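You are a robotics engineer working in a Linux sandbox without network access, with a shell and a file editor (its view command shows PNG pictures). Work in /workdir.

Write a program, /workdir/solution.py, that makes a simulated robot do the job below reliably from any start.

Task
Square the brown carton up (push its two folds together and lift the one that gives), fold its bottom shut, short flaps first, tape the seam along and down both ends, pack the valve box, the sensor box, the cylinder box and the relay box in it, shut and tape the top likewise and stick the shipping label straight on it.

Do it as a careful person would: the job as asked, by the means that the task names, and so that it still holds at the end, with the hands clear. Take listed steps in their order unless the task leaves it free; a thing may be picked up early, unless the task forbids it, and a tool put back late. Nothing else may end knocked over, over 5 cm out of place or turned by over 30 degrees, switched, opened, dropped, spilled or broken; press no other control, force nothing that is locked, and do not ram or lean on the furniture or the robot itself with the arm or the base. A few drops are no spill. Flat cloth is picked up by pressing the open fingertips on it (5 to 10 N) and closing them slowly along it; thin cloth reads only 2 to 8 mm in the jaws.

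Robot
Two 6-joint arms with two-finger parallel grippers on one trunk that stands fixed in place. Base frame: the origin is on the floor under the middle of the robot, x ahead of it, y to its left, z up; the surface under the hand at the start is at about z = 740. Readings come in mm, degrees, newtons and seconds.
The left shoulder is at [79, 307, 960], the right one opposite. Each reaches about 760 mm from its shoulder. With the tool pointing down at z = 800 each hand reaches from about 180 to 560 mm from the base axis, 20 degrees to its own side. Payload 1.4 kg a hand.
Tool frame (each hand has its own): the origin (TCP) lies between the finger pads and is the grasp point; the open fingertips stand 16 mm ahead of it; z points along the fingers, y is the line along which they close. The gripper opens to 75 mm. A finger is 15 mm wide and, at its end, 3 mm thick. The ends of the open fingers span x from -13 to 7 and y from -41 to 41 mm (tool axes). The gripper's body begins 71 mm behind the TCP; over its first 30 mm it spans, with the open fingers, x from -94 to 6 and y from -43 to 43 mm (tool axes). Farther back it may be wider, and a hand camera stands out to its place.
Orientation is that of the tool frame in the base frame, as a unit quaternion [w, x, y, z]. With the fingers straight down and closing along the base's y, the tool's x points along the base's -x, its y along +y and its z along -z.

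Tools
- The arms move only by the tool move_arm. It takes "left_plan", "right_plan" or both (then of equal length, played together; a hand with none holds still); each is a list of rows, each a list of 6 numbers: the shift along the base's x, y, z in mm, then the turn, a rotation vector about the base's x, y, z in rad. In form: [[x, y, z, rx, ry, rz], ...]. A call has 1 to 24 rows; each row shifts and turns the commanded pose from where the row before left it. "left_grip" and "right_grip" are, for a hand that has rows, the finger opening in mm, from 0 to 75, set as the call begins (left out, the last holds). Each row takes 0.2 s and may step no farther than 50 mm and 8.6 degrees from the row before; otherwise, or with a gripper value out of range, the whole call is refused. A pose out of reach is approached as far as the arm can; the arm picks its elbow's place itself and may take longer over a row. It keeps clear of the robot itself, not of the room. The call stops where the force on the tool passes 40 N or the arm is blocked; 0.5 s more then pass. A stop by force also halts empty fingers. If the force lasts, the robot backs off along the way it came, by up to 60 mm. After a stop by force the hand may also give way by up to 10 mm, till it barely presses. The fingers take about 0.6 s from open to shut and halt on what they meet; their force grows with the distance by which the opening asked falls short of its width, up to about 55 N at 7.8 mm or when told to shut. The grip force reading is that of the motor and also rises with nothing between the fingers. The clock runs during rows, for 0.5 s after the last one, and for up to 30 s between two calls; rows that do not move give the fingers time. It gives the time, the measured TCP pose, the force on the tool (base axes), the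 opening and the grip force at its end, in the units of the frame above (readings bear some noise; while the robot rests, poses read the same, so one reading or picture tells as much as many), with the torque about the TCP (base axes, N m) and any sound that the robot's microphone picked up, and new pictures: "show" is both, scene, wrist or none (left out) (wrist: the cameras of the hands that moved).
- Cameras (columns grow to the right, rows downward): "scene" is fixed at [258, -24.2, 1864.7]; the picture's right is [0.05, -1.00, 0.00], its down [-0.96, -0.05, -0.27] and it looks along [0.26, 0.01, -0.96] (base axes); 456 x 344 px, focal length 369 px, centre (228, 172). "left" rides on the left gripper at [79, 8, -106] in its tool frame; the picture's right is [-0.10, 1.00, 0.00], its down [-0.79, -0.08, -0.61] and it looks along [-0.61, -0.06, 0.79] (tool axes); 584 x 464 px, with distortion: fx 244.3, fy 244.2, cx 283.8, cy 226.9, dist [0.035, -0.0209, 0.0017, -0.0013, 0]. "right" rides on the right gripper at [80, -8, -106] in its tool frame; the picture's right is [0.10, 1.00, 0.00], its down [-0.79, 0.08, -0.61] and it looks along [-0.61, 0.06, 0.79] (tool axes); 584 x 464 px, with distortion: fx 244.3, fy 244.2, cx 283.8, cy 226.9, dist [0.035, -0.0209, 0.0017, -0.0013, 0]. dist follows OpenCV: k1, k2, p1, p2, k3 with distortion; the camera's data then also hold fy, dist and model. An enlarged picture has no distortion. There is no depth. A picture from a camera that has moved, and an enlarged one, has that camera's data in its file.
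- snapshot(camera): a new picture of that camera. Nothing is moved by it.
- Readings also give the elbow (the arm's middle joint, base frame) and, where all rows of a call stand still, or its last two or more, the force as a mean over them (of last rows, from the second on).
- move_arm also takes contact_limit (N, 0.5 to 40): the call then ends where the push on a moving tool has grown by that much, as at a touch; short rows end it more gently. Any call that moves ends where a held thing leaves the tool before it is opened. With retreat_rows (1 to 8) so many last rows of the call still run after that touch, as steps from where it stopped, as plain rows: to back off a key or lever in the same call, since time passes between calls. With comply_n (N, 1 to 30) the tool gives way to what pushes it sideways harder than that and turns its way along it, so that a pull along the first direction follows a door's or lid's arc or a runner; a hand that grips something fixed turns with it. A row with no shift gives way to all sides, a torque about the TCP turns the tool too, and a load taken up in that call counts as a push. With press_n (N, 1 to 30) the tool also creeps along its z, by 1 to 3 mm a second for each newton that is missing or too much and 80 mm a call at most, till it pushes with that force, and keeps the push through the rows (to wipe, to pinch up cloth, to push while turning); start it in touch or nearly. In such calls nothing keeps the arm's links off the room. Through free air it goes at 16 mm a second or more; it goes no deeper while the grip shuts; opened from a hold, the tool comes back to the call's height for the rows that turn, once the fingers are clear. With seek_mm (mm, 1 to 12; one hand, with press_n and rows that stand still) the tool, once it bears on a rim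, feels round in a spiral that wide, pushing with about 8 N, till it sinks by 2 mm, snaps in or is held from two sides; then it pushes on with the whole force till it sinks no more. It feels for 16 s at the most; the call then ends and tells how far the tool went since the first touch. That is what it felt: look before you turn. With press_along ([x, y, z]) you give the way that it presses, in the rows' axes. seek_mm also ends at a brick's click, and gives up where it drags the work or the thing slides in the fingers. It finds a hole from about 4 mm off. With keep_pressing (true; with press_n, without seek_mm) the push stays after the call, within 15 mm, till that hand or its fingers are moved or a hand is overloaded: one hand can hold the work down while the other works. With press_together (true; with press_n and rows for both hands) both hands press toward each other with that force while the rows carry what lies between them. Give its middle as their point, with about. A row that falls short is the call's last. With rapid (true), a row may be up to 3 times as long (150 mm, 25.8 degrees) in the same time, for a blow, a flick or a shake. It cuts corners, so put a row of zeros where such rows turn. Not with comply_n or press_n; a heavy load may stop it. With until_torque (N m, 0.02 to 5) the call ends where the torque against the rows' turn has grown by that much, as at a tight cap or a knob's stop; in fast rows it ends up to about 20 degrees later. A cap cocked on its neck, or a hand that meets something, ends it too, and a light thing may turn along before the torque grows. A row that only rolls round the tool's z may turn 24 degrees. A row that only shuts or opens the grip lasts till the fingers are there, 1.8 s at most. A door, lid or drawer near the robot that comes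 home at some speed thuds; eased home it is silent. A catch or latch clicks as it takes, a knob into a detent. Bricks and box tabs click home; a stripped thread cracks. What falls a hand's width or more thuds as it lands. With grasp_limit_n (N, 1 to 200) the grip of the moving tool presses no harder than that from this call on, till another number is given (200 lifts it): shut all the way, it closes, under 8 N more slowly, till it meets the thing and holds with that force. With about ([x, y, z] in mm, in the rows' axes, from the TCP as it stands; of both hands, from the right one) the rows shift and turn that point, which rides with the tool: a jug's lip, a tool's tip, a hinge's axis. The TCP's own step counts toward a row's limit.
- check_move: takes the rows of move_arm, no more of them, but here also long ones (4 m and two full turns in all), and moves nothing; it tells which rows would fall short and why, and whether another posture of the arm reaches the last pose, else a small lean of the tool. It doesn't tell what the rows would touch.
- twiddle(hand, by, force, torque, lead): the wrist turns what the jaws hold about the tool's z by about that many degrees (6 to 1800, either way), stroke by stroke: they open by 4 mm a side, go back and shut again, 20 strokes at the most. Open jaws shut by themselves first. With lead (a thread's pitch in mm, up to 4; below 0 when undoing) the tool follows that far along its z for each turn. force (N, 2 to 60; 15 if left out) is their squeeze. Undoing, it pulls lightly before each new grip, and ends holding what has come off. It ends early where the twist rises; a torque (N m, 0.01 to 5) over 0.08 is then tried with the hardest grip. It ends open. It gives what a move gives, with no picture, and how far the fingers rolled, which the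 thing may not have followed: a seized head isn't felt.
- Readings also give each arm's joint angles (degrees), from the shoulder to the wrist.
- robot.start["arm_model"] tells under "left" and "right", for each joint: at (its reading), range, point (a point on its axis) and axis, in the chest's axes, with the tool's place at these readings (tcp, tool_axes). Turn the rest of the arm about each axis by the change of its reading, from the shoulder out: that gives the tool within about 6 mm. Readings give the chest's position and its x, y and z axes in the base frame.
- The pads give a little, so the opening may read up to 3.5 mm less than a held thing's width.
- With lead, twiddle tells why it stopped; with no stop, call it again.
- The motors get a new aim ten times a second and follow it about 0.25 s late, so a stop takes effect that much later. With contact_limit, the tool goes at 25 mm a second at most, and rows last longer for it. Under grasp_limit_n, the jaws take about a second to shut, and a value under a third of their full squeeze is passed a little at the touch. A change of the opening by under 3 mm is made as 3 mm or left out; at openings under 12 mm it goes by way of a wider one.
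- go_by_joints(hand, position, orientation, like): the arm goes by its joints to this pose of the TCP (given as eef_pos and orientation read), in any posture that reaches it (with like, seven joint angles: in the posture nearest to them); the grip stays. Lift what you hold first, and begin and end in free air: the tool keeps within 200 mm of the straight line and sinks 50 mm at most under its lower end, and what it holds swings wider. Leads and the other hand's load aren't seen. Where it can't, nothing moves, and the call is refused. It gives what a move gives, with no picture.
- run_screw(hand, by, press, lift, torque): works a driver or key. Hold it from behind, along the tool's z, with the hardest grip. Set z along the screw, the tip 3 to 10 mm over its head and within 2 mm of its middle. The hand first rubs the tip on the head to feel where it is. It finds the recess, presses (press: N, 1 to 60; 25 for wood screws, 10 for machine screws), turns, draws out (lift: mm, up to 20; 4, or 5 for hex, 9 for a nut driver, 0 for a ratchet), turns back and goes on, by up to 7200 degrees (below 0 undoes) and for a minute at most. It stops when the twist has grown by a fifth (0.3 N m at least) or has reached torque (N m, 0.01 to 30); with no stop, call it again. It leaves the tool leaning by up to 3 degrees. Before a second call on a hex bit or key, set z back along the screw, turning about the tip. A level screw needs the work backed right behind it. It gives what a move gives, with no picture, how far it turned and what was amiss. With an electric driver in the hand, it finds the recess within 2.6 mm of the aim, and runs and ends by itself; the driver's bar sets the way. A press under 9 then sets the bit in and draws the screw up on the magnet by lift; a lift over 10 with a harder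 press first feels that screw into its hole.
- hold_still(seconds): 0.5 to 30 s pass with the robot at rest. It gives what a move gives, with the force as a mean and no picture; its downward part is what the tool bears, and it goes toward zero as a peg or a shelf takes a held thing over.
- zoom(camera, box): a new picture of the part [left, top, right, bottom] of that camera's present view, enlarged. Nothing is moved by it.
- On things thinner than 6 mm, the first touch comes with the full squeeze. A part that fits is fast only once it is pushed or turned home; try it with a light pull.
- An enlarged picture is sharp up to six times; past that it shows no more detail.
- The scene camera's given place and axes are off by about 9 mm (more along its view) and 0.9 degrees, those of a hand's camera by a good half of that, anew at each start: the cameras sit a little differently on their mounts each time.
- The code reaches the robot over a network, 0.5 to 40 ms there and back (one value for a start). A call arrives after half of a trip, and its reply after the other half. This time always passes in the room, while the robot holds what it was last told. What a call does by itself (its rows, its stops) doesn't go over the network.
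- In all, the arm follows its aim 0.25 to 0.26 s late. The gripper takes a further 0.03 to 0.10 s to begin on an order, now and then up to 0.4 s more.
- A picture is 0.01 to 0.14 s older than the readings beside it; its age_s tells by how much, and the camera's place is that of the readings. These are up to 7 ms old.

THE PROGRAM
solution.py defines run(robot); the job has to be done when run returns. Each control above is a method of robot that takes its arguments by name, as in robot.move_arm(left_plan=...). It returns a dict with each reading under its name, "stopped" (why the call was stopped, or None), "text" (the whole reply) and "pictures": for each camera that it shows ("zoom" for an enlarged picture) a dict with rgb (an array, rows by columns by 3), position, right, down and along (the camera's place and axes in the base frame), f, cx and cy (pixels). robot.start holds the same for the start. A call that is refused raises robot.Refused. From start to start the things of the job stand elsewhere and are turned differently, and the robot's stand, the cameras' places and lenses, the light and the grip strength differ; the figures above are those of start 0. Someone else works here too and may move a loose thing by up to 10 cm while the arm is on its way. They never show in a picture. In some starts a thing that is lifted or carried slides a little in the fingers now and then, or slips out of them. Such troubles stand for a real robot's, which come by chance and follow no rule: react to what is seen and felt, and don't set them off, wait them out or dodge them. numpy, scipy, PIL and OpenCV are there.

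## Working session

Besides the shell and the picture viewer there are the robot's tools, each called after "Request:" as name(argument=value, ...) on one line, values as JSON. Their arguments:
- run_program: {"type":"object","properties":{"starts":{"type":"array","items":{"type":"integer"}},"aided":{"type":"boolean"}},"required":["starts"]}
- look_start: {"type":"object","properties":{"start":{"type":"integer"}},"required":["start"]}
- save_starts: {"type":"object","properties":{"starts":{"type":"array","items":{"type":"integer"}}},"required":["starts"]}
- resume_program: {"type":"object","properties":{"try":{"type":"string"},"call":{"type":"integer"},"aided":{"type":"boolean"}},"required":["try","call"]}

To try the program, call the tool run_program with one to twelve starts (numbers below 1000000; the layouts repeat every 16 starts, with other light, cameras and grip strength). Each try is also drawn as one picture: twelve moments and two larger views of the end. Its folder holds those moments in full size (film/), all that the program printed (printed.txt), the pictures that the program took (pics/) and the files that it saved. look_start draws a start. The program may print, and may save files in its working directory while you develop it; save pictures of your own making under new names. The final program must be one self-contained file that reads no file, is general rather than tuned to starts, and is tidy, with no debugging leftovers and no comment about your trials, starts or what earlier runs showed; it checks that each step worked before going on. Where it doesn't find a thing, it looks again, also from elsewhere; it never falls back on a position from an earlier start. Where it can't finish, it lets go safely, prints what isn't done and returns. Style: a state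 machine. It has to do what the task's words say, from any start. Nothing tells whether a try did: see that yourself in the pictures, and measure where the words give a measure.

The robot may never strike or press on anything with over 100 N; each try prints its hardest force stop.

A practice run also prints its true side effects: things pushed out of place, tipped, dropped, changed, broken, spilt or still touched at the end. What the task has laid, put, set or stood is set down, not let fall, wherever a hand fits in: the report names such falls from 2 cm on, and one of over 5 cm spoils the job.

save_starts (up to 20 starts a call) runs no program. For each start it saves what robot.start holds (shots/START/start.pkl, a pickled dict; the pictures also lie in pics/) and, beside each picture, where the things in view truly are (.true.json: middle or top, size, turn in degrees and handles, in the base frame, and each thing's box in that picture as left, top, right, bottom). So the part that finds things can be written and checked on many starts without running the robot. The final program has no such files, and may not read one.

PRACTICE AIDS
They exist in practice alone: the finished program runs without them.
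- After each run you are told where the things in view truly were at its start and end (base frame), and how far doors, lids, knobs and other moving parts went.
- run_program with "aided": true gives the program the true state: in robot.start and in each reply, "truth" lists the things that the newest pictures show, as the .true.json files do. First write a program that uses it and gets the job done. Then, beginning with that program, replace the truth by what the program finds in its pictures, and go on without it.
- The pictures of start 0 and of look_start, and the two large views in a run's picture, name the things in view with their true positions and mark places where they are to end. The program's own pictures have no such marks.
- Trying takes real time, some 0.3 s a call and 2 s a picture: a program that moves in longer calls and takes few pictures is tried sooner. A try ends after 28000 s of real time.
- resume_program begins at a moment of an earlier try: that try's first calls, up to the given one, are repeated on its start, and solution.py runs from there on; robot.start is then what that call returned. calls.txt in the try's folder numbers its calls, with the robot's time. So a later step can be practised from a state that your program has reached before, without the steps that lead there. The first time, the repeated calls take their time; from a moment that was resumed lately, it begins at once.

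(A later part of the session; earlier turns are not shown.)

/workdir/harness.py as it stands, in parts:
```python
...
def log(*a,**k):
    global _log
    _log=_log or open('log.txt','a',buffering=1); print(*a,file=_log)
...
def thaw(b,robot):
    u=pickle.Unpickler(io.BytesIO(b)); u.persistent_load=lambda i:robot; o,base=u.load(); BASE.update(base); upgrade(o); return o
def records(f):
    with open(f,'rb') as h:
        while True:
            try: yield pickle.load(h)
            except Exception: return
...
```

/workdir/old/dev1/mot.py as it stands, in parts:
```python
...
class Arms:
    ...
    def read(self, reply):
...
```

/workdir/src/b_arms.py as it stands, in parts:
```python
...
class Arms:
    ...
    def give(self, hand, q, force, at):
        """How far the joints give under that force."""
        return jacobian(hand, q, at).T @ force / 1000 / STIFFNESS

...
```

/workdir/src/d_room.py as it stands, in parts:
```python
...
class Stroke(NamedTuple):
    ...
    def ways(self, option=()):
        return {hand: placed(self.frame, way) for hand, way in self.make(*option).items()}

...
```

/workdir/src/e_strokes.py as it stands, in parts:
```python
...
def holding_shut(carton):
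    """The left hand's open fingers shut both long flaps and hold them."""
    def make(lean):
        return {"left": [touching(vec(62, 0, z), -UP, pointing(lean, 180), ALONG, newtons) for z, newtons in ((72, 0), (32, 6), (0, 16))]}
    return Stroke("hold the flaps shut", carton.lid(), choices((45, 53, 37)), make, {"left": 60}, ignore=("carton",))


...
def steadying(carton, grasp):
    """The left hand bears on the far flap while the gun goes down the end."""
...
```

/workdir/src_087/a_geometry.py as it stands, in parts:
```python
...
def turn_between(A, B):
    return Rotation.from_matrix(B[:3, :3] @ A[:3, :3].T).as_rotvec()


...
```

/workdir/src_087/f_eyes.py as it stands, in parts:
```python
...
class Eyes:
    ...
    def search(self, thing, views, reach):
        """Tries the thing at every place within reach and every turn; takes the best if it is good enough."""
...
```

Request:
run_program(starts=[17,18,20,21,23,24,27,31,16,19], aided=true)

```text
start 17: the program ran to its end; ended at 833 s after 559 calls; force stops 0; side effects: none; picture: runs/090_start17/film.png
truly, at the start (base frame, mm): brown carton middle [520.0, -205.0, 742.0], turned -90.0 degrees; valve box middle [457.0, 202.0, 758.0], turned -145.0 degrees; brown carton inside top [475.0, -205.0, 818.0], turned -90.0 degrees; sensor box middle [409.0, 15.0, 754.0], turned -85.0 degrees; cylinder box middle [610.0, 170.0, 756.0], turned 90.0 degrees; relay box middle [574.0, -47.0, 757.0], turned 66.0 degrees; shipping label middle [665.0, 10.0, 815.0], turned -90.0 degrees; brown carton front bottom flap middle [431.0, -205.0, 742.0], turned to 0.0 degrees (shut 90.0, open 0.0); brown carton left bottom flap middle [435.0, -170.0, 748.0], turned to 0.0 degrees (shut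 90.0, open 0.0); brown carton back bottom flap middle [431.0, -355.0, 751.0], turned to 0.0 degrees (shut 90.0, open 0.0); brown carton left wall middle [520.0, -170.0, 748.0], turned to 2.0 degrees (shut 90.0, open 0.0); brown carton back wall middle [520.0, -355.0, 751.0], turned to 178.0 degrees (shut 90.0, open 0.0); brown carton left top flap middle [605.0, -170.0, 748.0], turned to 0.0 degrees (shut 90.0, open 0.0); brown carton front top flap middle [609.0, -205.0, 742.0], turned to 0.0 degrees (shut 90.0, open 0.0); brown carton back top flap middle [609.0, -355.0, 751.0], turned to 0.0 degrees (shut 90.0, open 0.0); red scrap tray middle [570.0, 750.0, 752.0], turned -90.0 degrees
truly, at the end (base frame, mm): brown carton middle [515.0, -117.0, 792.0], turned -57.0 degrees; shipping label middle [418.0, -186.0, 845.0], turned -148.0 degrees
truly, parts that move: brown carton front bottom flap turns from 90 (shut) to 0 (open) degrees: 0 at the start, -1.5 to 90.5 on the way, 90 at the end; brown carton left bottom flap turns from 90 (shut) to 0 (open) degrees: 0 at the start, 0 to 172 on the way, 89.7 at the end; brown carton back bottom flap turns from 90 (shut) to 0 (open) degrees: 0 at the start, -10.2 to 90.9 on the way, 90 at the end; brown carton left wall turns from 90 (shut) to 0 (open) degrees: 2 at the start, 2 to 135 on the way, 87.4 at the end; brown carton back wall turns from 90 (shut) to 0 (open) degrees: 178 at the start, 45 to 178 on the way, 92.6 at the end; brown carton left top flap turns from 90 (shut) to 0 (open) degrees: 0 at the start, 0 to 172 on the way, 99.7 at the end; brown carton front top flap turns from 90 (shut) to 0 (open) degrees: 0 at the start, -2.5 to 90.6 on the way, 90.5 at the end; brown carton back top flap turns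 from 90 (shut) to 0 (open) degrees: 0 at the start, -0.7 to 90.6 on the way, 90.5 at the end
all done

start 18: the program ran to its end; ended at 1009 s after 686 calls; force stops 0; side effects: none; picture: runs/090_start18/film.png
truly, at the start (base frame, mm): brown carton middle [520.0, -205.0, 742.0], turned -90.0 degrees; valve box middle [633.0, 165.0, 758.0], turned -150.0 degrees; brown carton inside top [475.0, -205.0, 818.0], turned -90.0 degrees; sensor box middle [423.0, 197.0, 754.0], turned -33.0 degrees; cylinder box middle [495.0, 81.0, 756.0], turned 106.0 degrees; relay box middle [550.0, 277.0, 757.0], turned 53.0 degrees; shipping label middle [665.0, 10.0, 815.0], turned -90.0 degrees; brown carton front bottom flap middle [431.0, -205.0, 742.0], turned to 0.0 degrees (shut 90.0, open 0.0); brown carton left bottom flap middle [435.0, -170.0, 748.0], turned to 0.0 degrees (shut 90.0, open 0.0); brown carton back bottom flap middle [431.0, -355.0, 751.0], turned to 0.0 degrees (shut 90.0, open 0.0); brown carton left wall middle [520.0, -170.0, 748.0], turned to 2.0 degrees (shut 90.0, open 0.0); brown carton back wall middle [520.0, -355.0, 751.0], turned to 178.0 degrees (shut 90.0, open 0.0); brown carton left top flap middle [605.0, -170.0, 748.0], turned to 0.0 degrees (shut 90.0, open 0.0); brown carton front top flap middle [609.0, -205.0, 742.0], turned to 0.0 degrees (shut 90.0, open 0.0); brown carton back top flap middle [609.0, -355.0, 751.0], turned to 0.0 degrees (shut 90.0, open 0.0)
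truly, at the end (base frame, mm): brown carton middle [510.0, -106.0, 792.0], turned -54.0 degrees; shipping label middle [416.0, -179.0, 845.0], turned -143.0 degrees
truly, parts that move: brown carton front bottom flap turns from 90 (shut) to 0 (open) degrees: 0 at the start, -1.5 to 90.6 on the way, 90 at the end; brown carton left bottom flap turns from 90 (shut) to 0 (open) degrees: 0 at the start, 0 to 172 on the way, 89.7 at the end; brown carton back bottom flap turns from 90 (shut) to 0 (open) degrees: 0 at the start, -10.6 to 91 on the way, 90 at the end; brown carton left wall turns from 90 (shut) to 0 (open) degrees: 2 at the start, 2 to 135 on the way, 87.4 at the end; brown carton back wall turns from 90 (shut) to 0 (open) degrees: 178 at the start, 45 to 178 on the way, 92.6 at the end; brown carton left top flap turns from 90 (shut) to 0 (open) degrees: 0 at the start, 0 to 172 on the way, 98.6 at the end; brown carton front top flap turns from 90 (shut) to 0 (open) degrees: 0 at the start, -1.3 to 90.5 on the way, 90.5 at the end; brown carton back top flap turns from 90 (shut) to 0 (open) degrees: 0 at the start, -0.4 to 90.6 on the way, 90.4 at the end
tape: the arm was stopped (stopped in row 5 (left hand): the arm was blocked (hand on something outside); the commanded pose is now the measured one)
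tape: the arm was stopped (out of reach)
all done

start 20: the program ran to its end; ended at 995 s after 721 calls; force stops 0; side effects: none; picture: runs/090_start20/film.png
truly, at the start (base frame, mm): brown carton middle [497.0, -312.0, 742.0], turned -100.0 degrees; valve box middle [637.0, 125.0, 758.0], turned -9.0 degrees; brown carton inside top [453.0, -304.0, 818.0], turned -100.0 degrees; sensor box middle [434.0, -104.0, 754.0], turned 175.0 degrees; cylinder box middle [419.0, 43.0, 756.0], turned 44.0 degrees; relay box middle [402.0, 166.0, 757.0], turned -60.0 degrees; shipping label middle [535.0, -37.0, 815.0], turned -102.0 degrees; brown carton front bottom flap middle [409.0, -297.0, 742.0], turned to 0.0 degrees (shut 90.0, open 0.0); brown carton left bottom flap middle [419.0, -263.0, 748.0], turned to 0.0 degrees (shut 90.0, open 0.0); brown carton back bottom flap middle [383.0, -444.0, 751.0], turned to 0.0 degrees (shut 90.0, open 0.0); brown carton left wall middle [503.0, -278.0, 748.0], turned to 2.0 degrees (shut 90.0, open 0.0); brown carton back wall middle [470.0, -460.0, 751.0], turned to 178.0 degrees (shut 90.0, open 0.0); brown carton left top flap middle [586.0, -293.0, 748.0], turned to 0.0 degrees (shut 90.0, open 0.0); brown carton front top flap middle [584.0, -328.0, 742.0], turned to 0.0 degrees (shut 90.0, open 0.0); brown carton back top flap middle [557.0, -476.0, 751.0], turned to 0.0 degrees (shut 90.0, open 0.0); label feeder middle [565.0, -43.0, 777.0], turned -102.0 degrees
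truly, at the end (base frame, mm): brown carton middle [487.0, -126.0, 792.0], turned -55.0 degrees; cylinder box middle [424.0, -172.0, 763.0], turned -55.0 degrees; shipping label middle [535.0, -37.0, 815.0], turned -102.0 degrees; brown carton right wall middle [491.0, -264.0, 792.0], turned to 87.4 degrees (shut 90.0, open 0.0); brown carton left wall middle [362.0, -81.0, 792.0], turned to 87.4 degrees (shut 90.0, open 0.0); brown carton right top flap middle [468.0, -234.0, 833.0], turned to 99.5 degrees (shut 90.0, open 0.0); brown carton right bottom flap middle [467.0, -234.0, 745.0], turned to 89.7 degrees (shut 90.0, open 0.0); brown carton left bottom flap middle [385.0, -111.0, 745.0], turned to 89.7 degrees (shut 90.0, open 0.0); brown carton left top flap middle [385.0, -111.0, 833.0], turned to 99.4 degrees (shut 90.0, open 0.0); brown carton back top flap middle [397.0, -197.0, 843.0], turned to 90.4 degrees (shut 90.0, open 0.0); brown carton back bottom flap middle [397.0, -197.0, 742.0], turned to 90.0 degrees (shut 90.0, open 0.0); brown carton front top flap middle [456.0, -148.0, 843.0], turned to 90.5 degrees (shut 90.0, open 0.0); brown carton front bottom flap middle [456.0, -148.0, 742.0], turned to 90.0 degrees (shut 90.0, open 0.0); brown carton back wall middle [365.0, -219.0, 792.0], turned to 92.6 degrees (shut 90.0, open 0.0); label feeder middle [565.0, -43.0, 777.0], turned -102.0 degrees; red tape gun middle [445.0, -556.0, 769.0], turned 30.0 degrees
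truly, parts that move: brown carton front bottom flap turns from 90 (shut) to 0 (open) degrees: 0 at the start, -1.5 to 90.6 on the way, 90 at the end; brown carton left bottom flap turns from 90 (shut) to 0 (open) degrees: 0 at the start, 0 to 172 on the way, 89.7 at the end; brown carton back bottom flap turns from 90 (shut) to 0 (open) degrees: 0 at the start, -10.6 to 90.8 on the way, 90 at the end; brown carton left wall turns from 90 (shut) to 0 (open) degrees: 2 at the start, 2 to 135 on the way, 87.4 at the end; brown carton back wall turns from 90 (shut) to 0 (open) degrees: 178 at the start, 45 to 178 on the way, 92.6 at the end; brown carton left top flap turns from 90 (shut) to 0 (open) degrees: 0 at the start, 0 to 172 on the way, 99.4 at the end; brown carton front top flap turns from 90 (shut) to 0 (open) degrees: 0 at the start, -1.1 to 90.6 on the way, 90.5 at the end; brown carton back top flap turns from 90 (shut) to 0 (open) degrees: 0 at the start, -0.3 to 90.6 on the way, 90.4 at the end
tape: the arm was stopped (stopped in row 11 (left hand): the arm was blocked (hand on something outside); the commanded pose is now the measured one)
tape: the arm was stopped (stopped in row 11 (left hand): the arm was blocked (hand on something outside); the commanded pose is now the measured one)
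tape: the arm was stopped (stopped in row 11 (left hand): the arm was blocked (hand on something outside); the commanded pose is now the measured one)
tape: the arm was stopped (stopped in row 11 (left hand): the arm was blocked (hand on something outside); the commanded pose is now the measured one)

start 21: the program ran to its end; ended at 805 s after 549 calls; force stops 0; side effects: none; picture: runs/090_start21/film.png
truly, at the start (base frame, mm): brown carton middle [420.0, -105.0, 742.0], turned -90.0 degrees; valve box middle [462.0, 112.0, 758.0], turned 30.0 degrees; brown carton inside top [375.0, -105.0, 818.0], turned -90.0 degrees; sensor box middle [295.0, 196.0, 754.0], turned 174.0 degrees; cylinder box middle [303.0, 260.0, 756.0], turned 0.0 degrees; relay box middle [389.0, 335.0, 757.0], turned -121.0 degrees; shipping label middle [565.0, 110.0, 815.0], turned -90.0 degrees; brown carton front bottom flap middle [331.0, -105.0, 742.0], turned to 0.0 degrees (shut 90.0, open 0.0); brown carton left bottom flap middle [335.0, -70.0, 748.0], turned to 0.0 degrees (shut 90.0, open 0.0); brown carton back bottom flap middle [331.0, -255.0, 751.0], turned to 0.0 degrees (shut 90.0, open 0.0); brown carton left wall middle [420.0, -70.0, 748.0], turned to 2.0 degrees (shut 90.0, open 0.0); brown carton back wall middle [420.0, -255.0, 751.0], turned to 178.0 degrees (shut 90.0, open 0.0); label feeder middle [596.0, 110.0, 777.0], turned -90.0 degrees; brown carton left top flap middle [505.0, -70.0, 748.0], turned to 0.0 degrees (shut 90.0, open 0.0); brown carton front top flap middle [509.0, -105.0, 742.0], turned to 0.0 degrees (shut 90.0, open 0.0); brown carton back top flap middle [509.0, -255.0, 751.0], turned to 0.0 degrees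 (shut 90.0, open 0.0)
truly, at the end (base frame, mm): brown carton middle [507.0, -101.0, 792.0], turned -52.0 degrees; shipping label middle [416.0, -176.0, 845.0], turned -140.0 degrees; red tape gun middle [470.0, -496.0, 769.0], turned 28.0 degrees
truly, parts that move: brown carton front bottom flap turns from 90 (shut) to 0 (open) degrees: 0 at the start, 0 to 90.5 on the way, 90 at the end; brown carton left bottom flap turns from 90 (shut) to 0 (open) degrees: 0 at the start, 0 to 172 on the way, 89.7 at the end; brown carton back bottom flap turns from 90 (shut) to 0 (open) degrees: 0 at the start, -10.5 to 90.7 on the way, 90 at the end; brown carton left wall turns from 90 (shut) to 0 (open) degrees: 2 at the start, 2 to 135 on the way, 87.4 at the end; brown carton back wall turns from 90 (shut) to 0 (open) degrees: 178 at the start, 45 to 178 on the way, 92.6 at the end; brown carton left top flap turns from 90 (shut) to 0 (open) degrees: 0 at the start, 0 to 172 on the way, 98.6 at the end; brown carton front top flap turns from 90 (shut) to 0 (open) degrees: 0 at the start, -1.9 to 90.5 on the way, 90.5 at the end; brown carton back top flap turns from 90 (shut) to 0 (open) degrees: 0 at the start, -0.3 to 90.6 on the way, 90.4 at the end
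all done

start 23: the program ran to its end; ended at 1027 s after 709 calls; force stops 0; side effects: none; picture: runs/090_start23/film.png
truly, at the start (base frame, mm): brown carton middle [547.0, -290.0, 742.0], turned -105.0 degrees; valve box middle [527.0, 158.0, 758.0], turned -95.0 degrees; brown carton inside top [504.0, -278.0, 818.0], turned -105.0 degrees; sensor box middle [637.0, -102.0, 754.0], turned 167.0 degrees; cylinder box middle [498.0, 29.0, 756.0], turned 55.0 degrees; relay box middle [664.0, 148.0, 757.0], turned 91.0 degrees; shipping label middle [740.0, -58.0, 815.0], turned -75.0 degrees; brown carton back bottom flap middle [421.0, -411.0, 751.0], turned to 0.0 degrees (shut 90.0, open 0.0); brown carton front bottom flap middle [461.0, -266.0, 742.0], turned to 0.0 degrees (shut 90.0, open 0.0); brown carton left bottom flap middle [474.0, -234.0, 748.0], turned to 0.0 degrees (shut 90.0, open 0.0); brown carton back wall middle [507.0, -434.0, 751.0], turned to 178.0 degrees (shut 90.0, open 0.0); brown carton left wall middle [556.0, -256.0, 748.0], turned to 2.0 degrees (shut 90.0, open 0.0); brown carton back top flap middle [592.0, -458.0, 751.0], turned to 0.0 degrees (shut 90.0, open 0.0); brown carton front top flap middle [632.0, -314.0, 742.0], turned to 0.0 degrees (shut 90.0, open 0.0); brown carton left top flap middle [638.0, -279.0, 748.0], turned to 0.0 degrees (shut 90.0, open 0.0)
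truly, at the end (base frame, mm): brown carton middle [535.0, -209.0, 793.0], turned -71.0 degrees; valve box middle [417.0, -262.0, 765.0], turned 109.0 degrees; brown carton inside top [463.0, -234.0, 748.0], turned -71.0 degrees; sensor box middle [510.0, -225.0, 760.0], turned -67.0 degrees; cylinder box middle [468.0, -245.0, 763.0], turned -71.0 degrees; relay box middle [502.0, -224.0, 790.0], turned -71.0 degrees; shipping label middle [740.0, -58.0, 815.0], turned -75.0 degrees; brown carton right wall middle [500.0, -343.0, 792.0], turned to 87.5 degrees (shut 90.0, open 0.0); brown carton left wall middle [427.0, -131.0, 792.0], turned to 87.5 degrees (shut 90.0, open 0.0); brown carton right top flap middle [486.0, -307.0, 844.0], turned to 83.3 degrees (shut 90.0, open 0.0); brown carton left bottom flap middle [441.0, -167.0, 746.0], turned to 89.7 degrees (shut 90.0, open 0.0); brown carton left top flap middle [441.0, -166.0, 834.0], turned to 98.3 degrees (shut 90.0, open 0.0); brown carton back bottom flap middle [428.0, -253.0, 742.0], turned to 89.9 degrees (shut 90.0, open 0.0); brown carton front bottom flap middle [499.0, -221.0, 742.0], turned to 89.9 degrees (shut 90.0, open 0.0); brown carton back wall middle [392.0, -265.0, 792.0], turned to 92.5 degrees (shut 90.0, open 0.0); red tape gun middle [447.0, -557.0, 769.0], turned 28.0 degrees
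truly, parts that move: brown carton back bottom flap turns from 90 (shut) to 0 (open) degrees: 0 at the start, -9.5 to 90.8 on the way, 89.9 at the end; brown carton front bottom flap turns from 90 (shut) to 0 (open) degrees: 0 at the start, -1.5 to 90.6 on the way, 89.9 at the end; brown carton left bottom flap turns from 90 (shut) to 0 (open) degrees: 0 at the start, 0 to 172 on the way, 89.7 at the end; brown carton back wall turns from 90 (shut) to 0 (open) degrees: 178 at the start, 45 to 178 on the way, 92.5 at the end; brown carton left wall turns from 90 (shut) to 0 (open) degrees: 2 at the start, 2 to 135 on the way, 87.5 at the end; brown carton back top flap turns from 90 (shut) to 0 (open) degrees: 0 at the start, -1 to 4.4 on the way, 0.6 at the end; brown carton front top flap turns from 90 (shut) to 0 (open) degrees: 0 at the start, -0.8 to 1.7 on the way, -0.7 at the end; brown carton left top flap turns from 90 (shut) to 0 (open) degrees: 0 at the start, 0 to 172 on the way, 98.3 at the end
crease: the right flap was not pinched flat
crease: the right flap was not pinched flat
crease: the right flap was not pinched flat
crease: the right flap was not pinched flat

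start 24: the program ran to its end; ended at 804 s after 609 calls; force stops 0; side effects: none; picture: runs/090_start24/film.png
truly, at the start (base frame, mm): brown carton middle [520.0, -205.0, 742.0], turned -90.0 degrees; valve box middle [675.0, 183.0, 758.0], turned -8.0 degrees; brown carton inside top [475.0, -205.0, 818.0], turned -90.0 degrees; sensor box middle [573.0, -12.0, 754.0], turned -66.0 degrees; cylinder box middle [459.0, 126.0, 756.0], turned 84.0 degrees; relay box middle [384.0, -9.0, 757.0], turned -151.0 degrees; shipping label middle [665.0, 10.0, 815.0], turned -90.0 degrees; brown carton left bottom flap middle [435.0, -170.0, 748.0], turned to 0.0 degrees (shut 90.0, open 0.0); brown carton front bottom flap middle [431.0, -205.0, 742.0], turned to 0.0 degrees (shut 90.0, open 0.0); brown carton left wall middle [520.0, -170.0, 748.0], turned to 2.0 degrees (shut 90.0, open 0.0); brown carton back bottom flap middle [431.0, -355.0, 751.0], turned to 0.0 degrees (shut 90.0, open 0.0); brown carton back wall middle [520.0, -355.0, 751.0], turned to 178.0 degrees (shut 90.0, open 0.0); brown carton left top flap middle [605.0, -170.0, 748.0], turned to 0.0 degrees (shut 90.0, open 0.0); brown carton front top flap middle [609.0, -205.0, 742.0], turned to 0.0 degrees (shut 90.0, open 0.0)
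truly, at the end (base frame, mm): brown carton middle [512.0, -207.0, 792.0], turned -70.0 degrees; valve box middle [390.0, -249.0, 764.0], turned 110.0 degrees; brown carton inside top [439.0, -233.0, 748.0], turned -70.0 degrees; sensor box middle [485.0, -224.0, 760.0], turned 112.0 degrees; cylinder box middle [447.0, -242.0, 763.0], turned 110.0 degrees; relay box middle [479.0, -221.0, 790.0], turned -70.0 degrees; shipping label middle [665.0, 10.0, 815.0], turned -90.0 degrees; brown carton right wall middle [478.0, -341.0, 792.0], turned to 87.4 degrees (shut 90.0, open 0.0); brown carton left wall middle [403.0, -131.0, 792.0], turned to 87.4 degrees (shut 90.0, open 0.0); brown carton right bottom flap middle [464.0, -306.0, 745.0], turned to 89.7 degrees (shut 90.0, open 0.0); brown carton right top flap middle [464.0, -306.0, 845.0], turned to 80.9 degrees (shut 90.0, open 0.0); brown carton left bottom flap middle [417.0, -166.0, 745.0], turned to 89.7 degrees (shut 90.0, open 0.0); brown carton left top flap middle [417.0, -166.0, 833.0], turned to 98.6 degrees (shut 90.0, open 0.0); brown carton back bottom flap middle [405.0, -252.0, 742.0], turned to 89.9 degrees (shut 90.0, open 0.0); brown carton front bottom flap middle [476.0, -220.0, 742.0], turned to 90.0 degrees (shut 90.0, open 0.0); brown carton back wall middle [369.0, -265.0, 792.0], turned to 92.6 degrees (shut 90.0, open 0.0)
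truly, parts that move: brown carton left bottom flap turns from 90 (shut) to 0 (open) degrees: 0 at the start, 0 to 172 on the way, 89.7 at the end; brown carton front bottom flap turns from 90 (shut) to 0 (open) degrees: 0 at the start, 0 to 90.5 on the way, 90 at the end; brown carton left wall turns from 90 (shut) to 0 (open) degrees: 2 at the start, 2 to 135 on the way, 87.4 at the end; brown carton back bottom flap turns from 90 (shut) to 0 (open) degrees: 0 at the start, -9.7 to 90.6 on the way, 89.9 at the end; brown carton back wall turns from 90 (shut) to 0 (open) degrees: 178 at the start, 45 to 178 on the way, 92.6 at the end; brown carton left top flap turns from 90 (shut) to 0 (open) degrees: 0 at the start, 0 to 172 on the way, 98.6 at the end; brown carton front top flap turns from 90 (shut) to 0 (open) degrees: 0 at the start, -1.2 to 2.5 on the way, -1.1 at the end; brown carton back top flap turns from 90 (shut) to 0 (open) degrees: 0 at the start, -0.4 to 6.5 on the way, 0.2 at the end
fold_long_flaps: a flap did not fold
crease: the right flap was not pinched flat
crease: the right flap was not pinched flat
crease: the right flap was not pinched flat

start 27: the program ran to its end; ended at 844 s after 556 calls; force stops 0; side effects: none; picture: runs/090_start27/film.png
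truly, at the start (base frame, mm): brown carton middle [431.0, -118.0, 742.0], turned -95.0 degrees; valve box middle [247.0, -40.0, 758.0], turned -88.0 degrees; brown carton inside top [387.0, -114.0, 818.0], turned -95.0 degrees; sensor box middle [334.0, 163.0, 754.0], turned -155.0 degrees; cylinder box middle [325.0, 285.0, 756.0], turned -54.0 degrees; relay box middle [586.0, 253.0, 757.0], turned -60.0 degrees; shipping label middle [450.0, 108.0, 815.0], turned -115.0 degrees; brown carton left bottom flap middle [350.0, -75.0, 748.0], turned to 0.0 degrees (shut 90.0, open 0.0); brown carton front bottom flap middle [343.0, -110.0, 742.0], turned to 0.0 degrees (shut 90.0, open 0.0); label feeder middle [478.0, 95.0, 777.0], turned -115.0 degrees; brown carton left wall middle [435.0, -83.0, 748.0], turned to 2.0 degrees (shut 90.0, open 0.0); brown carton back bottom flap middle [329.0, -259.0, 751.0], turned to 0.0 degrees (shut 90.0, open 0.0); brown carton back wall middle [417.0, -267.0, 751.0], turned to 178.0 degrees (shut 90.0, open 0.0); brown carton left top flap middle [519.0, -91.0, 748.0], turned to 0.0 degrees (shut 90.0, open 0.0); brown carton front top flap middle [520.0, -127.0, 742.0], turned to 0.0 degrees (shut 90.0, open 0.0); brown carton back top flap middle [505.0, -276.0, 751.0], turned to 0.0 degrees (shut 90.0, open 0.0)
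truly, at the end (base frame, mm): brown carton middle [503.0, -101.0, 792.0], turned -56.0 degrees; shipping label middle [405.0, -171.0, 845.0], turned -145.0 degrees; red tape gun middle [417.0, -544.0, 769.0], turned 17.0 degrees; label feeder middle [478.0, 95.0, 777.0], turned -115.0 degrees
truly, parts that move: brown carton left bottom flap turns from 90 (shut) to 0 (open) degrees: 0 at the start, 0 to 172 on the way, 89.7 at the end; brown carton front bottom flap turns from 90 (shut) to 0 (open) degrees: 0 at the start, -1.2 to 90.5 on the way, 90 at the end; brown carton left wall turns from 90 (shut) to 0 (open) degrees: 2 at the start, 2 to 135 on the way, 87.4 at the end; brown carton back bottom flap turns from 90 (shut) to 0 (open) degrees: 0 at the start, -9.7 to 90.7 on the way, 90 at the end; brown carton back wall turns from 90 (shut) to 0 (open) degrees: 178 at the start, 45 to 178 on the way, 92.6 at the end; brown carton left top flap turns from 90 (shut) to 0 (open) degrees: 0 at the start, 0 to 172 on the way, 103.4 at the end; brown carton front top flap turns from 90 (shut) to 0 (open) degrees: 0 at the start, -0.8 to 90.7 on the way, 90.6 at the end; brown carton back top flap turns from 90 (shut) to 0 (open) degrees: 0 at the start, -0.1 to 90.6 on the way, 90.4 at the end
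square: the carton did not give
all done

start 31: the program ran to its end; ended at 836 s after 584 calls; force stops 0; side effects: none; picture: runs/090_start31/film.png
truly, at the start (base frame, mm): valve box middle [375.0, 66.0, 758.0], turned 145.0 degrees; brown carton inside top [402.0, -224.0, 818.0], turned -82.0 degrees; sensor box middle [361.0, 218.0, 754.0], turned 71.0 degrees; cylinder box middle [480.0, 124.0, 756.0], turned -97.0 degrees; relay box middle [654.0, 272.0, 757.0], turned -132.0 degrees; shipping label middle [605.0, 66.0, 815.0], turned -87.0 degrees; brown carton left bottom flap middle [357.0, -195.0, 748.0], turned to 0.0 degrees (shut 90.0, open 0.0); brown carton front bottom flap middle [359.0, -230.0, 742.0], turned to 0.0 degrees (shut 90.0, open 0.0); brown carton left wall middle [441.0, -182.0, 748.0], turned to 2.0 degrees (shut 90.0, open 0.0); brown carton left top flap middle [525.0, -170.0, 748.0], turned to 0.0 degrees (shut 90.0, open 0.0); brown carton back bottom flap middle [381.0, -378.0, 751.0], turned to 0.0 degrees (shut 90.0, open 0.0); brown carton front top flap middle [534.0, -204.0, 742.0], turned to 0.0 degrees (shut 90.0, open 0.0); brown carton back wall middle [469.0, -365.0, 751.0], turned to 178.0 degrees (shut 90.0, open 0.0); red scrap tray middle [520.0, 750.0, 752.0], turned -90.0 degrees; brown carton back top flap middle [557.0, -352.0, 751.0], turned to 0.0 degrees (shut 90.0, open 0.0)
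truly, at the end (base frame, mm): brown carton middle [508.0, -106.0, 792.0], turned -55.0 degrees; shipping label middle [412.0, -175.0, 845.0], turned -145.0 degrees
truly, parts that move: brown carton left bottom flap turns from 90 (shut) to 0 (open) degrees: 0 at the start, 0 to 172 on the way, 89.7 at the end; brown carton front bottom flap turns from 90 (shut) to 0 (open) degrees: 0 at the start, -0.9 to 90.5 on the way, 90 at the end; brown carton left wall turns from 90 (shut) to 0 (open) degrees: 2 at the start, 2 to 135 on the way, 87.4 at the end; brown carton left top flap turns from 90 (shut) to 0 (open) degrees: 0 at the start, 0 to 172 on the way, 98.7 at the end; brown carton back bottom flap turns from 90 (shut) to 0 (open) degrees: 0 at the start, -9.6 to 90.6 on the way, 90 at the end; brown carton front top flap turns from 90 (shut) to 0 (open) degrees: 0 at the start, -1.2 to 90.5 on the way, 90.5 at the end; brown carton back wall turns from 90 (shut) to 0 (open) degrees: 178 at the start, 45 to 178 on the way, 92.6 at the end; brown carton back top flap turns from 90 (shut) to 0 (open) degrees: 0 at the start, -0.7 to 90.6 on the way, 90.5 at the end
check_tape: the arm was stopped (stopped in row 24 (right hand): the arm was blocked; the commanded pose is now the measured one)
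check_tape: the arm was stopped (stopped in row 2 (right hand): the arm was blocked; the commanded pose is now the measured one)
all done

start 16: the program ran to its end; ended at 954 s after 637 calls; force stops 0; side effects: none; picture: runs/090_start16/film.png
truly, at the start (base frame, mm): brown carton middle [520.0, -255.0, 742.0], turned -90.0 degrees; valve box middle [570.0, -93.0, 758.0], turned -175.0 degrees; brown carton inside top [475.0, -255.0, 818.0], turned -90.0 degrees; sensor box middle [627.0, 161.0, 754.0], turned 123.0 degrees; cylinder box middle [505.0, 33.0, 756.0], turned 67.0 degrees; relay box middle [389.0, 53.0, 757.0], turned -84.0 degrees; shipping label middle [665.0, -40.0, 815.0], turned -90.0 degrees; brown carton left bottom flap middle [435.0, -220.0, 748.0], turned to 0.0 degrees (shut 90.0, open 0.0); brown carton front bottom flap middle [431.0, -255.0, 742.0], turned to 0.0 degrees (shut 90.0, open 0.0); brown carton back bottom flap middle [431.0, -405.0, 751.0], turned to 0.0 degrees (shut 90.0, open 0.0); brown carton left wall middle [520.0, -220.0, 748.0], turned to 2.0 degrees (shut 90.0, open 0.0); brown carton back wall middle [520.0, -405.0, 751.0], turned to 178.0 degrees (shut 90.0, open 0.0); brown carton left top flap middle [605.0, -220.0, 748.0], turned to 0.0 degrees (shut 90.0, open 0.0); brown carton front top flap middle [609.0, -255.0, 742.0], turned to 0.0 degrees (shut 90.0, open 0.0); brown carton back top flap middle [609.0, -405.0, 751.0], turned to 0.0 degrees (shut 90.0, open 0.0)
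truly, at the end (base frame, mm): brown carton middle [504.0, -108.0, 792.0], turned -55.0 degrees; shipping label middle [409.0, -180.0, 845.0], turned -145.0 degrees
truly, parts that move: brown carton left bottom flap turns from 90 (shut) to 0 (open) degrees: 0 at the start, 0 to 172 on the way, 89.7 at the end; brown carton front bottom flap turns from 90 (shut) to 0 (open) degrees: 0 at the start, 0 to 90.5 on the way, 90 at the end; brown carton back bottom flap turns from 90 (shut) to 0 (open) degrees: 0 at the start, -10.2 to 90.7 on the way, 90 at the end; brown carton left wall turns from 90 (shut) to 0 (open) degrees: 2 at the start, 2 to 135 on the way, 87.4 at the end; brown carton back wall turns from 90 (shut) to 0 (open) degrees: 178 at the start, 45 to 178 on the way, 92.6 at the end; brown carton left top flap turns from 90 (shut) to 0 (open) degrees: 0 at the start, 0 to 172 on the way, 100.1 at the end; brown carton front top flap turns from 90 (shut) to 0 (open) degrees: 0 at the start, -1.1 to 90.6 on the way, 90.5 at the end; brown carton back top flap turns from 90 (shut) to 0 (open) degrees: 0 at the start, -0.3 to 90.6 on the way, 90.5 at the end
tape: the arm was stopped (out of reach)
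all done

start 19: the program ran to its end; ended at 865 s after 579 calls; force stops 1, the hardest at 40 N; side effects: none; picture: runs/090_start19/film.png
truly, at the start (base frame, mm): brown carton middle [312.0, -93.0, 742.0], turned -59.0 degrees; valve box middle [439.0, 136.0, 758.0], turned -11.0 degrees; brown carton inside top [274.0, -116.0, 818.0], turned -59.0 degrees; sensor box middle [572.0, 311.0, 754.0], turned 60.0 degrees; cylinder box middle [297.0, 168.0, 756.0], turned 171.0 degrees; relay box middle [479.0, 249.0, 757.0], turned 60.0 degrees; shipping label middle [566.0, 118.0, 815.0], turned -93.0 degrees; brown carton left wall middle [294.0, -63.0, 748.0], turned to 2.0 degrees (shut 90.0, open 0.0); brown carton left top flap middle [367.0, -20.0, 748.0], turned to 0.0 degrees (shut 90.0, open 0.0); brown carton left bottom flap middle [221.0, -106.0, 748.0], turned to 0.0 degrees (shut 90.0, open 0.0); brown carton front top flap middle [389.0, -48.0, 742.0], turned to 0.0 degrees (shut 90.0, open 0.0); brown carton front bottom flap middle [236.0, -139.0, 742.0], turned to 0.0 degrees (shut 90.0, open 0.0); brown carton back wall middle [388.0, -222.0, 751.0], turned to 178.0 degrees (shut 90.0, open 0.0); brown carton back top flap middle [465.0, -177.0, 751.0], turned to 0.0 degrees (shut 90.0, open 0.0); brown carton back bottom flap middle [312.0, -268.0, 751.0], turned to 0.0 degrees (shut 90.0, open 0.0); label feeder middle [597.0, 117.0, 777.0], turned -93.0 degrees
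truly, at the end (base frame, mm): brown carton middle [498.0, -111.0, 792.0], turned -55.0 degrees; shipping label middle [403.0, -180.0, 845.0], turned -142.0 degrees; red tape gun middle [429.0, -501.0, 769.0], turned 23.0 degrees
truly, parts that move: brown carton left wall turns from 90 (shut) to 0 (open) degrees: 2 at the start, 2 to 131.5 on the way, 87.4 at the end; brown carton left top flap turns from 90 (shut) to 0 (open) degrees: 0 at the start, 0 to 172 on the way, 98.7 at the end; brown carton left bottom flap turns from 90 (shut) to 0 (open) degrees: 0 at the start, 0 to 172 on the way, 89.7 at the end; brown carton front top flap turns from 90 (shut) to 0 (open) degrees: 0 at the start, -1.3 to 90.5 on the way, 90.5 at the end; brown carton front bottom flap turns from 90 (shut) to 0 (open) degrees: 0 at the start, -2.8 to 90.5 on the way, 90 at the end; brown carton back wall turns from 90 (shut) to 0 (open) degrees: 178 at the start, 48.5 to 178 on the way, 92.6 at the end; brown carton back top flap turns from 90 (shut) to 0 (open) degrees: 0 at the start, -0.1 to 90.6 on the way, 90.5 at the end; brown carton back bottom flap turns from 90 (shut) to 0 (open) degrees: 0 at the start, -10.2 to 90.5 on the way, 90 at the end
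fetch_gun: the arm was stopped (stopped in row 3 (right hand): the held thing left the tool; the commanded pose is now the measured one)
check_tape: the arm was stopped (stopped in row 2 (right hand): the force on the tool passed its limit at 40 N (the readings are from after the stop); the commanded pose is now the measured one)
all done
```

```bash
cd /workdir; W=220 ./ctx 090_start20 5 1; echo; W=220 ./ctx 090_start20 4 1 2; echo; W=220 ./ctx 090_start18 4 12; echo;  W=220 ./ctx 090_start16 6 3
```

```text
== [550] tape t808 wall868 pics137
 [551] approach t811 L lag[-1 0 0] F[0 0 0] g60.0 | (427,-173,792) y123 roll0 sq87 lb101 rb92 fb89 bb89 lt99 rt100 ft90 bt90
 [554] look l cpu0.5 carton (428,-173,793) y124 roll0 sq87 lb101 rb92 fb89 bb89 lt94 rt93 ft89 bt90 err [0.7 0.4 0.7] [-0.1 -0.1 0] 321/339;
 [555] !move_arm: stopped in row 11 (left hand): the arm was blocked (hand on something outside); the commanded pose is now the measured one
 [555] hold_flaps_shut t816 L lag[0 0 0] F[0 0 0] g29.9 
!! tape: the arm was stopped (stopped in row 11 (left hand): the arm was blocked (hand on something outside); the commanded pose is now the measured one)
 [556] back_off t816 L lag[2 -2 2] F[1 -1 0] g29.9 R lag[8 3 10] F[0 1 6] g21.8 roller goal[-386 57 -57] true[-384 65 -76] 

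 [587] approach t850 L lag[1 -2 -2] F[0 -1 -1] g60.0 
 [590] look l cpu0.5 carton (428,-172,793) y124 roll0 sq87 lb101 rb92 fb89 bb89 lt94 rt93 ft89 bt90 err [1 0.6 0.7] [-0.1 -0.1 0.2] 322/337;
 [591] !move_arm: stopped in row 11 (left hand): the arm was blocked (hand on something outside); the commanded pose is now the measured one
 [591] hold_flaps_shut t855 L lag[0 0 0] F[0 0 0] g31.0 
!! tape: the arm was stopped (stopped in row 11 (left hand): the arm was blocked (hand on something outside); the commanded pose is now the measured one)
 [592] back_off t856 L lag[2 -3 3] F[1 -1 -1] g31.0 R lag[10 5 9] F[1 1 5] g21.8 roller goal[-383 59 -56] true[-383 70 -76] 

 search feeder 0.25 None
 [502] look l cpu0.8 carton (451,-157,793) y125 roll0 sq87 lb99 rb94 fb91 bb90 lt94 rt93 ft91 bt90 err [-2.2 -1.1 0.4] [0 -0.1 -0.3] 337/416;
 [503] !move_arm: stopped in row 5 (left hand): the arm was blocked (hand on something outside); the commanded pose is now the measured one
 [503] tape t716 L lag[0 0 0] F[0 0 0] g29.2 | (453,-156,792) y125 roll0 sq87 lb99 rb94 fb90 bb90 lt99 rt101 ft90 bt90
!! tape: the arm was stopped (stopped in row 5 (left hand): the arm was blocked (hand on something outside); the commanded pose is now the measured one)
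 [504] back_off t717 L lag[-1 0 3] F[0 0 1] g29.2 R lag[-6 7 -6] F[-5 0 -1] g21.9 roller goal[13 6 12] true[-3 4 27] 
 [505] back_off t718 L lag[2 -1 16] F[0 1 2] g29.2 
 [511] look lr cpu0.6 carton (451,-157,793) y125 roll0 sq88 lb99 rb94 fb91 bb90 lt94 rt93 ft91 bt90 err [-2.3 -1.3 0.5] [0.1 -0.1 0.5] 448/461;
 [512] park t724 L lag[2 1 0] F[0 0 0] g29.2 | (453,-156,792) y125 roll0 sq87 lb99 rb94 fb91 bb90 lt99 rt101 ft90 bt90
 reconsider tape gun 0.76 same 
 [515] look r cpu3.3 tape gun (393,-76,981) y-57 err [-1.2 -2.3 3.2] [0.5 0.9 -1.1] 100/130;
 [516] !move_arm: heard: snap
 [518] set_down t743 R lag[0 -1 -1] F[-1 0 1] g21.9 roller goal[-486 40 -31] true[-483 31 -35] | (453,-156,792) y125 roll0 sq87 lb99 rb94 fb91 bb90 lt94 rt101 ft91 bt90
 [519] set_down t745 R lag[0 2 -4] F[1 0 -6] g21.9 roller goal[-486 40 -78] true[-485 31 -75] 
 [520] let_go t746 R lag[-1 1 -2] F[0 0 -1] g41.9 
 [521] set_down t747 R lag[-1 1 3] F[0 0 0] g41.9 
 [522] park t750 R lag[0 0 0] F[0 0 -1] g41.9 | ?

 search feeder 0.30 None
 [199] look l cpu0.9 carton (438,-153,867) y128 roll-180 sq87 lb98 rb93 fb89 bb89 err [4.2 1.1 0.7] [-0.2 -0.1 0] 340/438;
 [200] tape t305 L lag[1 1 1] F[-2 3 -16] g29.0 | (432,-155,866) y128 roll180 sq87 lb98 rb97 fb90 bb90
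 [201] tape t306 R lag[-2 -4 0] F[-1 0 -7] g21.8 roller goal[32 0 13] true[36 27 15] 
 [202] !move_arm: right hand out of reach, approached as far as the arm can: row 3 (row 3: the arm would meet the other arm; short by 5.0 mm and 0.0 degrees)
 [202] tape t307 R lag[0 0 0] F[1 1 -5] g21.8 roller goal[51 5 12] true[53 35 15] 
!! tape: the arm was stopped (out of reach)
 [203] back_off t308 L lag[-2 1 -8] F[-1 0 -2] g29.8 R lag[0 1 -2] F[1 1 0] g21.8 roller goal[51 5 12] true[55 34 13] 
 [204] back_off t310 L lag[0 2 2] F[0 1 0] g29.8 
 [210] look lr cpu0.9 carton (438,-154,868) y128 roll180 sq87 lb98 rb93 fb89 bb89 err [5.7 0.9 1.5] [-0.4 -0.3 0.3] 444/464;
```

```bash
cd /workdir && cat runs/088_start4/printed.txt | cut -c1-200 | head -30; cat > t.py <<'EOF'
from harness import *
import re
rows=[]
for f in sorted(glob.glob('runs/08[5-7]*/log.txt')+glob.glob('runs/090*/log.txt')):
    L=open(f).read().split('\n'); want={}
    for i,l in enumerate(L):
        m=re.match(r'\s+\[(\d+)\] (hold_flaps_shut|tape) t\d+ L lag.*F\[(.*?)\]',l)
        if not m: continue
        blocked='blocked' in L[i-1]; F=np.array(m[3].split(),float)
        if blocked or F[2]<-12: want[int(m[1])]=(m[2],re.search(r'row (\d+)',L[i-1])[1] if blocked else '')
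    if not want: continue
    looks=[(n,d) for k,n,d in records(f.replace('log.txt','rec.pkl')) if k=='look' and d['state']=='tape']
    for c,(kind,b) in want.items():
        j=thaw([d for n,d in looks if n<c][-1]['job'],None); A=j.arms
        try:
            if kind=='tape':
                g=steadying(j.carton,j.gun.grasp).ways(j.chosen)['left'][-1]
                g=g._replace(force=g.force*({'085':14,'086':14,'087':18,'090':16}[f[5:8]]/16))
            else: g=holding_shut(j.carton).ways(j.chosen)['left'][-1]
        except TypeError: continue
        q=ik('left',g.pose)[0]; dq=A.give('left',q,g.force,g.at); a,bb=fk('left',q),fk('left',q+dq)
        rows.append((norm(a[:3,3]-bb[:3,3]),f[5:16],c,kind[:4],b,round(deg(norm(turn_between(a,bb)))),deg(dq).round().astype(int).tolist(),j.chosen))
for r in sorted(rows)[::-1][:70]: print(round(r[0]),*r[1:])
print(len(rows))
EOF
./py t.py
```

```text
141 087_start5/ 504 tape 6 25 [0, 7, 4, 11, 14, -2] [40, 62, 140, 25]
141 087_start4/ 264 tape 6 25 [0, 7, 5, 10, 14, -2] [40, 62, 130, 25]
140 087_start4/ 207 tape 6 25 [0, 7, 5, 10, 14, -2] [40, 62, 130, 25]
140 087_start7/ 271 tape 6 24 [0, 7, 5, 10, 14, -2] [40, 62, 130, 25]
137 087_start7/ 192 tape 7 24 [0, 7, 5, 10, 14, -2] [40, 62, 130, 25]
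137 087_start3/ 501 tape  25 [0, 7, 4, 11, 14, -2] [40, 62, 140, 25]
136 087_start2/ 265 tape 6 24 [0, 7, 4, 9, 15, -2] [40, 62, 130, 25]
136 086_start12 540 hold  24 [0, 6, 4, 14, 0, 0] [45]
136 087_start15 248 tape 6 25 [0, 7, 5, 11, 14, -2] [40, 62, 130, 25]
135 087_start15 188 tape  24 [0, 7, 5, 11, 14, -2] [40, 62, 130, 25]
135 086_start13 530 hold  24 [0, 6, 4, 14, 1, 0] [45]
135 087_start8/ 202 tape 6 25 [0, 7, 5, 11, 14, -2] [40, 62, 130, 25]
135 087_start9/ 516 hold  24 [0, 6, 4, 14, 1, 0] [45]
134 090_start18 540 hold  24 [0, 6, 4, 14, 1, 0] [45]
134 090_start18 480 hold  24 [0, 6, 4, 14, 1, 0] [45]
134 090_start20 639 hold 11 24 [0, 6, 4, 14, 1, 0] [45]
134 090_start20 687 hold 11 24 [0, 6, 4, 14, 1, 0] [45]
134 090_start20 497 hold  24 [0, 6, 4, 14, 1, 0] [45]
134 090_start20 555 hold 11 24 [0, 6, 4, 14, 1, 0] [45]
134 090_start20 591 hold 11 24 [0, 6, 4, 14, 1, 0] [45]
134 087_start5/ 480 hold  24 [0, 6, 4, 14, 1, 0] [45]
134 087_start2/ 176 tape 6 24 [0, 7, 4, 8, 16, -2] [40, 62, 130, 25]
134 090_start18 616 hold  24 [0, 6, 4, 14, 1, 0] [45]
134 086_start6/ 499 hold  24 [0, 6, 4, 14, 1, 0] [45]
134 085_start4/ 321 hold 4 24 [0, 6, 5, 14, 0, 0] [45]
134 085_start7/ 398 hold 4 24 [0, 6, 5, 14, -1, 0] [45]
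134 087_start9/ 228 tape  24 [0, 7, 4, 10, 15, -2] [40, 62, 130, 25]
134 085_start4/ 287 hold 4 24 [0, 6, 5, 14, 0, 0] [45]
133 087_start15 373 tape 6 24 [0, 7, 4, 9, 15, -2] [40, 62, 130, 25]
133 085_start4/ 253 hold 4 24 [0, 6, 5, 14, 0, 0] [45]
133 087_start4/ 241 hold  24 [0, 6, 5, 14, 0, 0] [45]
133 085_start7/ 343 hold  24 [0, 6, 5, 14, -1, 0] [45]
133 087_start4/ 184 hold  24 [0, 6, 5, 14, 0, 0] [45]
133 090_start17 489 hold  24 [0, 6, 4, 14, 1, 0] [45]
133 090_start21 478 hold  24 [0, 6, 4, 14, 0, 0] [45]
133 085_start4/ 198 hold  24 [0, 6, 5, 14, 0, 0] [45]
133 087_start9/ 539 tape  23 [0, 7, 4, 7, 17, -2] [55, 62, 130, 25]
133 087_start5/ 550 hold 12 24 [0, 6, 4, 14, 0, 0] [45]
133 087_start7/ 248 hold  24 [0, 6, 5, 14, 0, 0] [45]
133 087_start4/ 320 hold 12 24 [0, 6, 5, 14, -1, 0] [45]
133 087_start5/ 595 hold 12 24 [0, 6, 4, 14, 1, 0] [45]
133 087_start5/ 640 hold 12 24 [0, 6, 4, 14, 1, 0] [45]
132 085_start7/ 287 hold  24 [0, 6, 5, 14, 0, 0] [45]
132 085_start7/ 253 hold 4 24 [0, 6, 5, 14, 0, 0] [45]
132 087_start10 521 hold  24 [0, 6, 4, 14, 1, 0] [45]
132 090_start19 508 hold  24 [0, 6, 4, 14, 0, 0] [45]
132 090_start31 513 hold  24 [0, 6, 4, 14, 1, 0] [45]
132 085_start7/ 199 hold  24 [0, 6, 5, 14, 0, 0] [45]
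132 086_start14 487 hold  24 [0, 6, 4, 14, 1, 0] [45]
132 087_start5/ 176 tape  24 [0, 7, 4, 10, 15, -2] [40, 62, 130, 25]
132 090_start20 178 hold  24 [0, 6, 5, 14, 0, 0] [45]
132 086_start12 170 hold  24 [0, 6, 5, 14, 0, 0] [45]
131 087_start3/ 478 hold  24 [0, 6, 4, 14, 1, 0] [45]
131 085_start6/ 238 hold 4 24 [0, 6, 5, 14, -1, 0] [45]
131 090_start16 566 hold  24 [0, 6, 4, 14, 1, 0] [45]
131 090_start23 284 hold  24 [0, 6, 5, 14, 0, 0] [45]
131 087_start7/ 169 hold  24 [0, 6, 5, 14, 0, 0] [45]
131 090_start23 225 hold  24 [0, 6, 5, 14, 0, 0] [45]
131 085_start13 306 hold 4 24 [0, 6, 5, 14, 0, 0] [45]
131 085_start13 272 hold 4 24 [0, 6, 5, 14, 0, 0] [45]
131 087_start2/ 242 hold  24 [0, 6, 5, 14, 0, 0] [45]
131 085_start13 217 hold  24 [0, 6, 5, 14, 0, 0] [45]
131 086_start7/ 191 hold  24 [0, 6, 5, 14, 0, 0] [45]
130 086_start13 166 hold  24 [0, 6, 5, 14, 0, 0] [45]
130 087_start0/ 534 hold  24 [0, 6, 4, 14, 1, 0] [45]
130 087_start8/ 270 hold 12 24 [0, 6, 5, 14, 0, 0] [45]
130 090_start23 166 hold  24 [0, 6, 5, 14, 0, 0] [45]
130 090_start24 235 hold  24 [0, 6, 5, 14, -1, 0] [45]
130 087_start15 165 hold  24 [0, 6, 5, 14, -1, 0] [45]
130 087_start15 224 hold  24 [0, 6, 5, 14, -1, 0] [45]
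145
```

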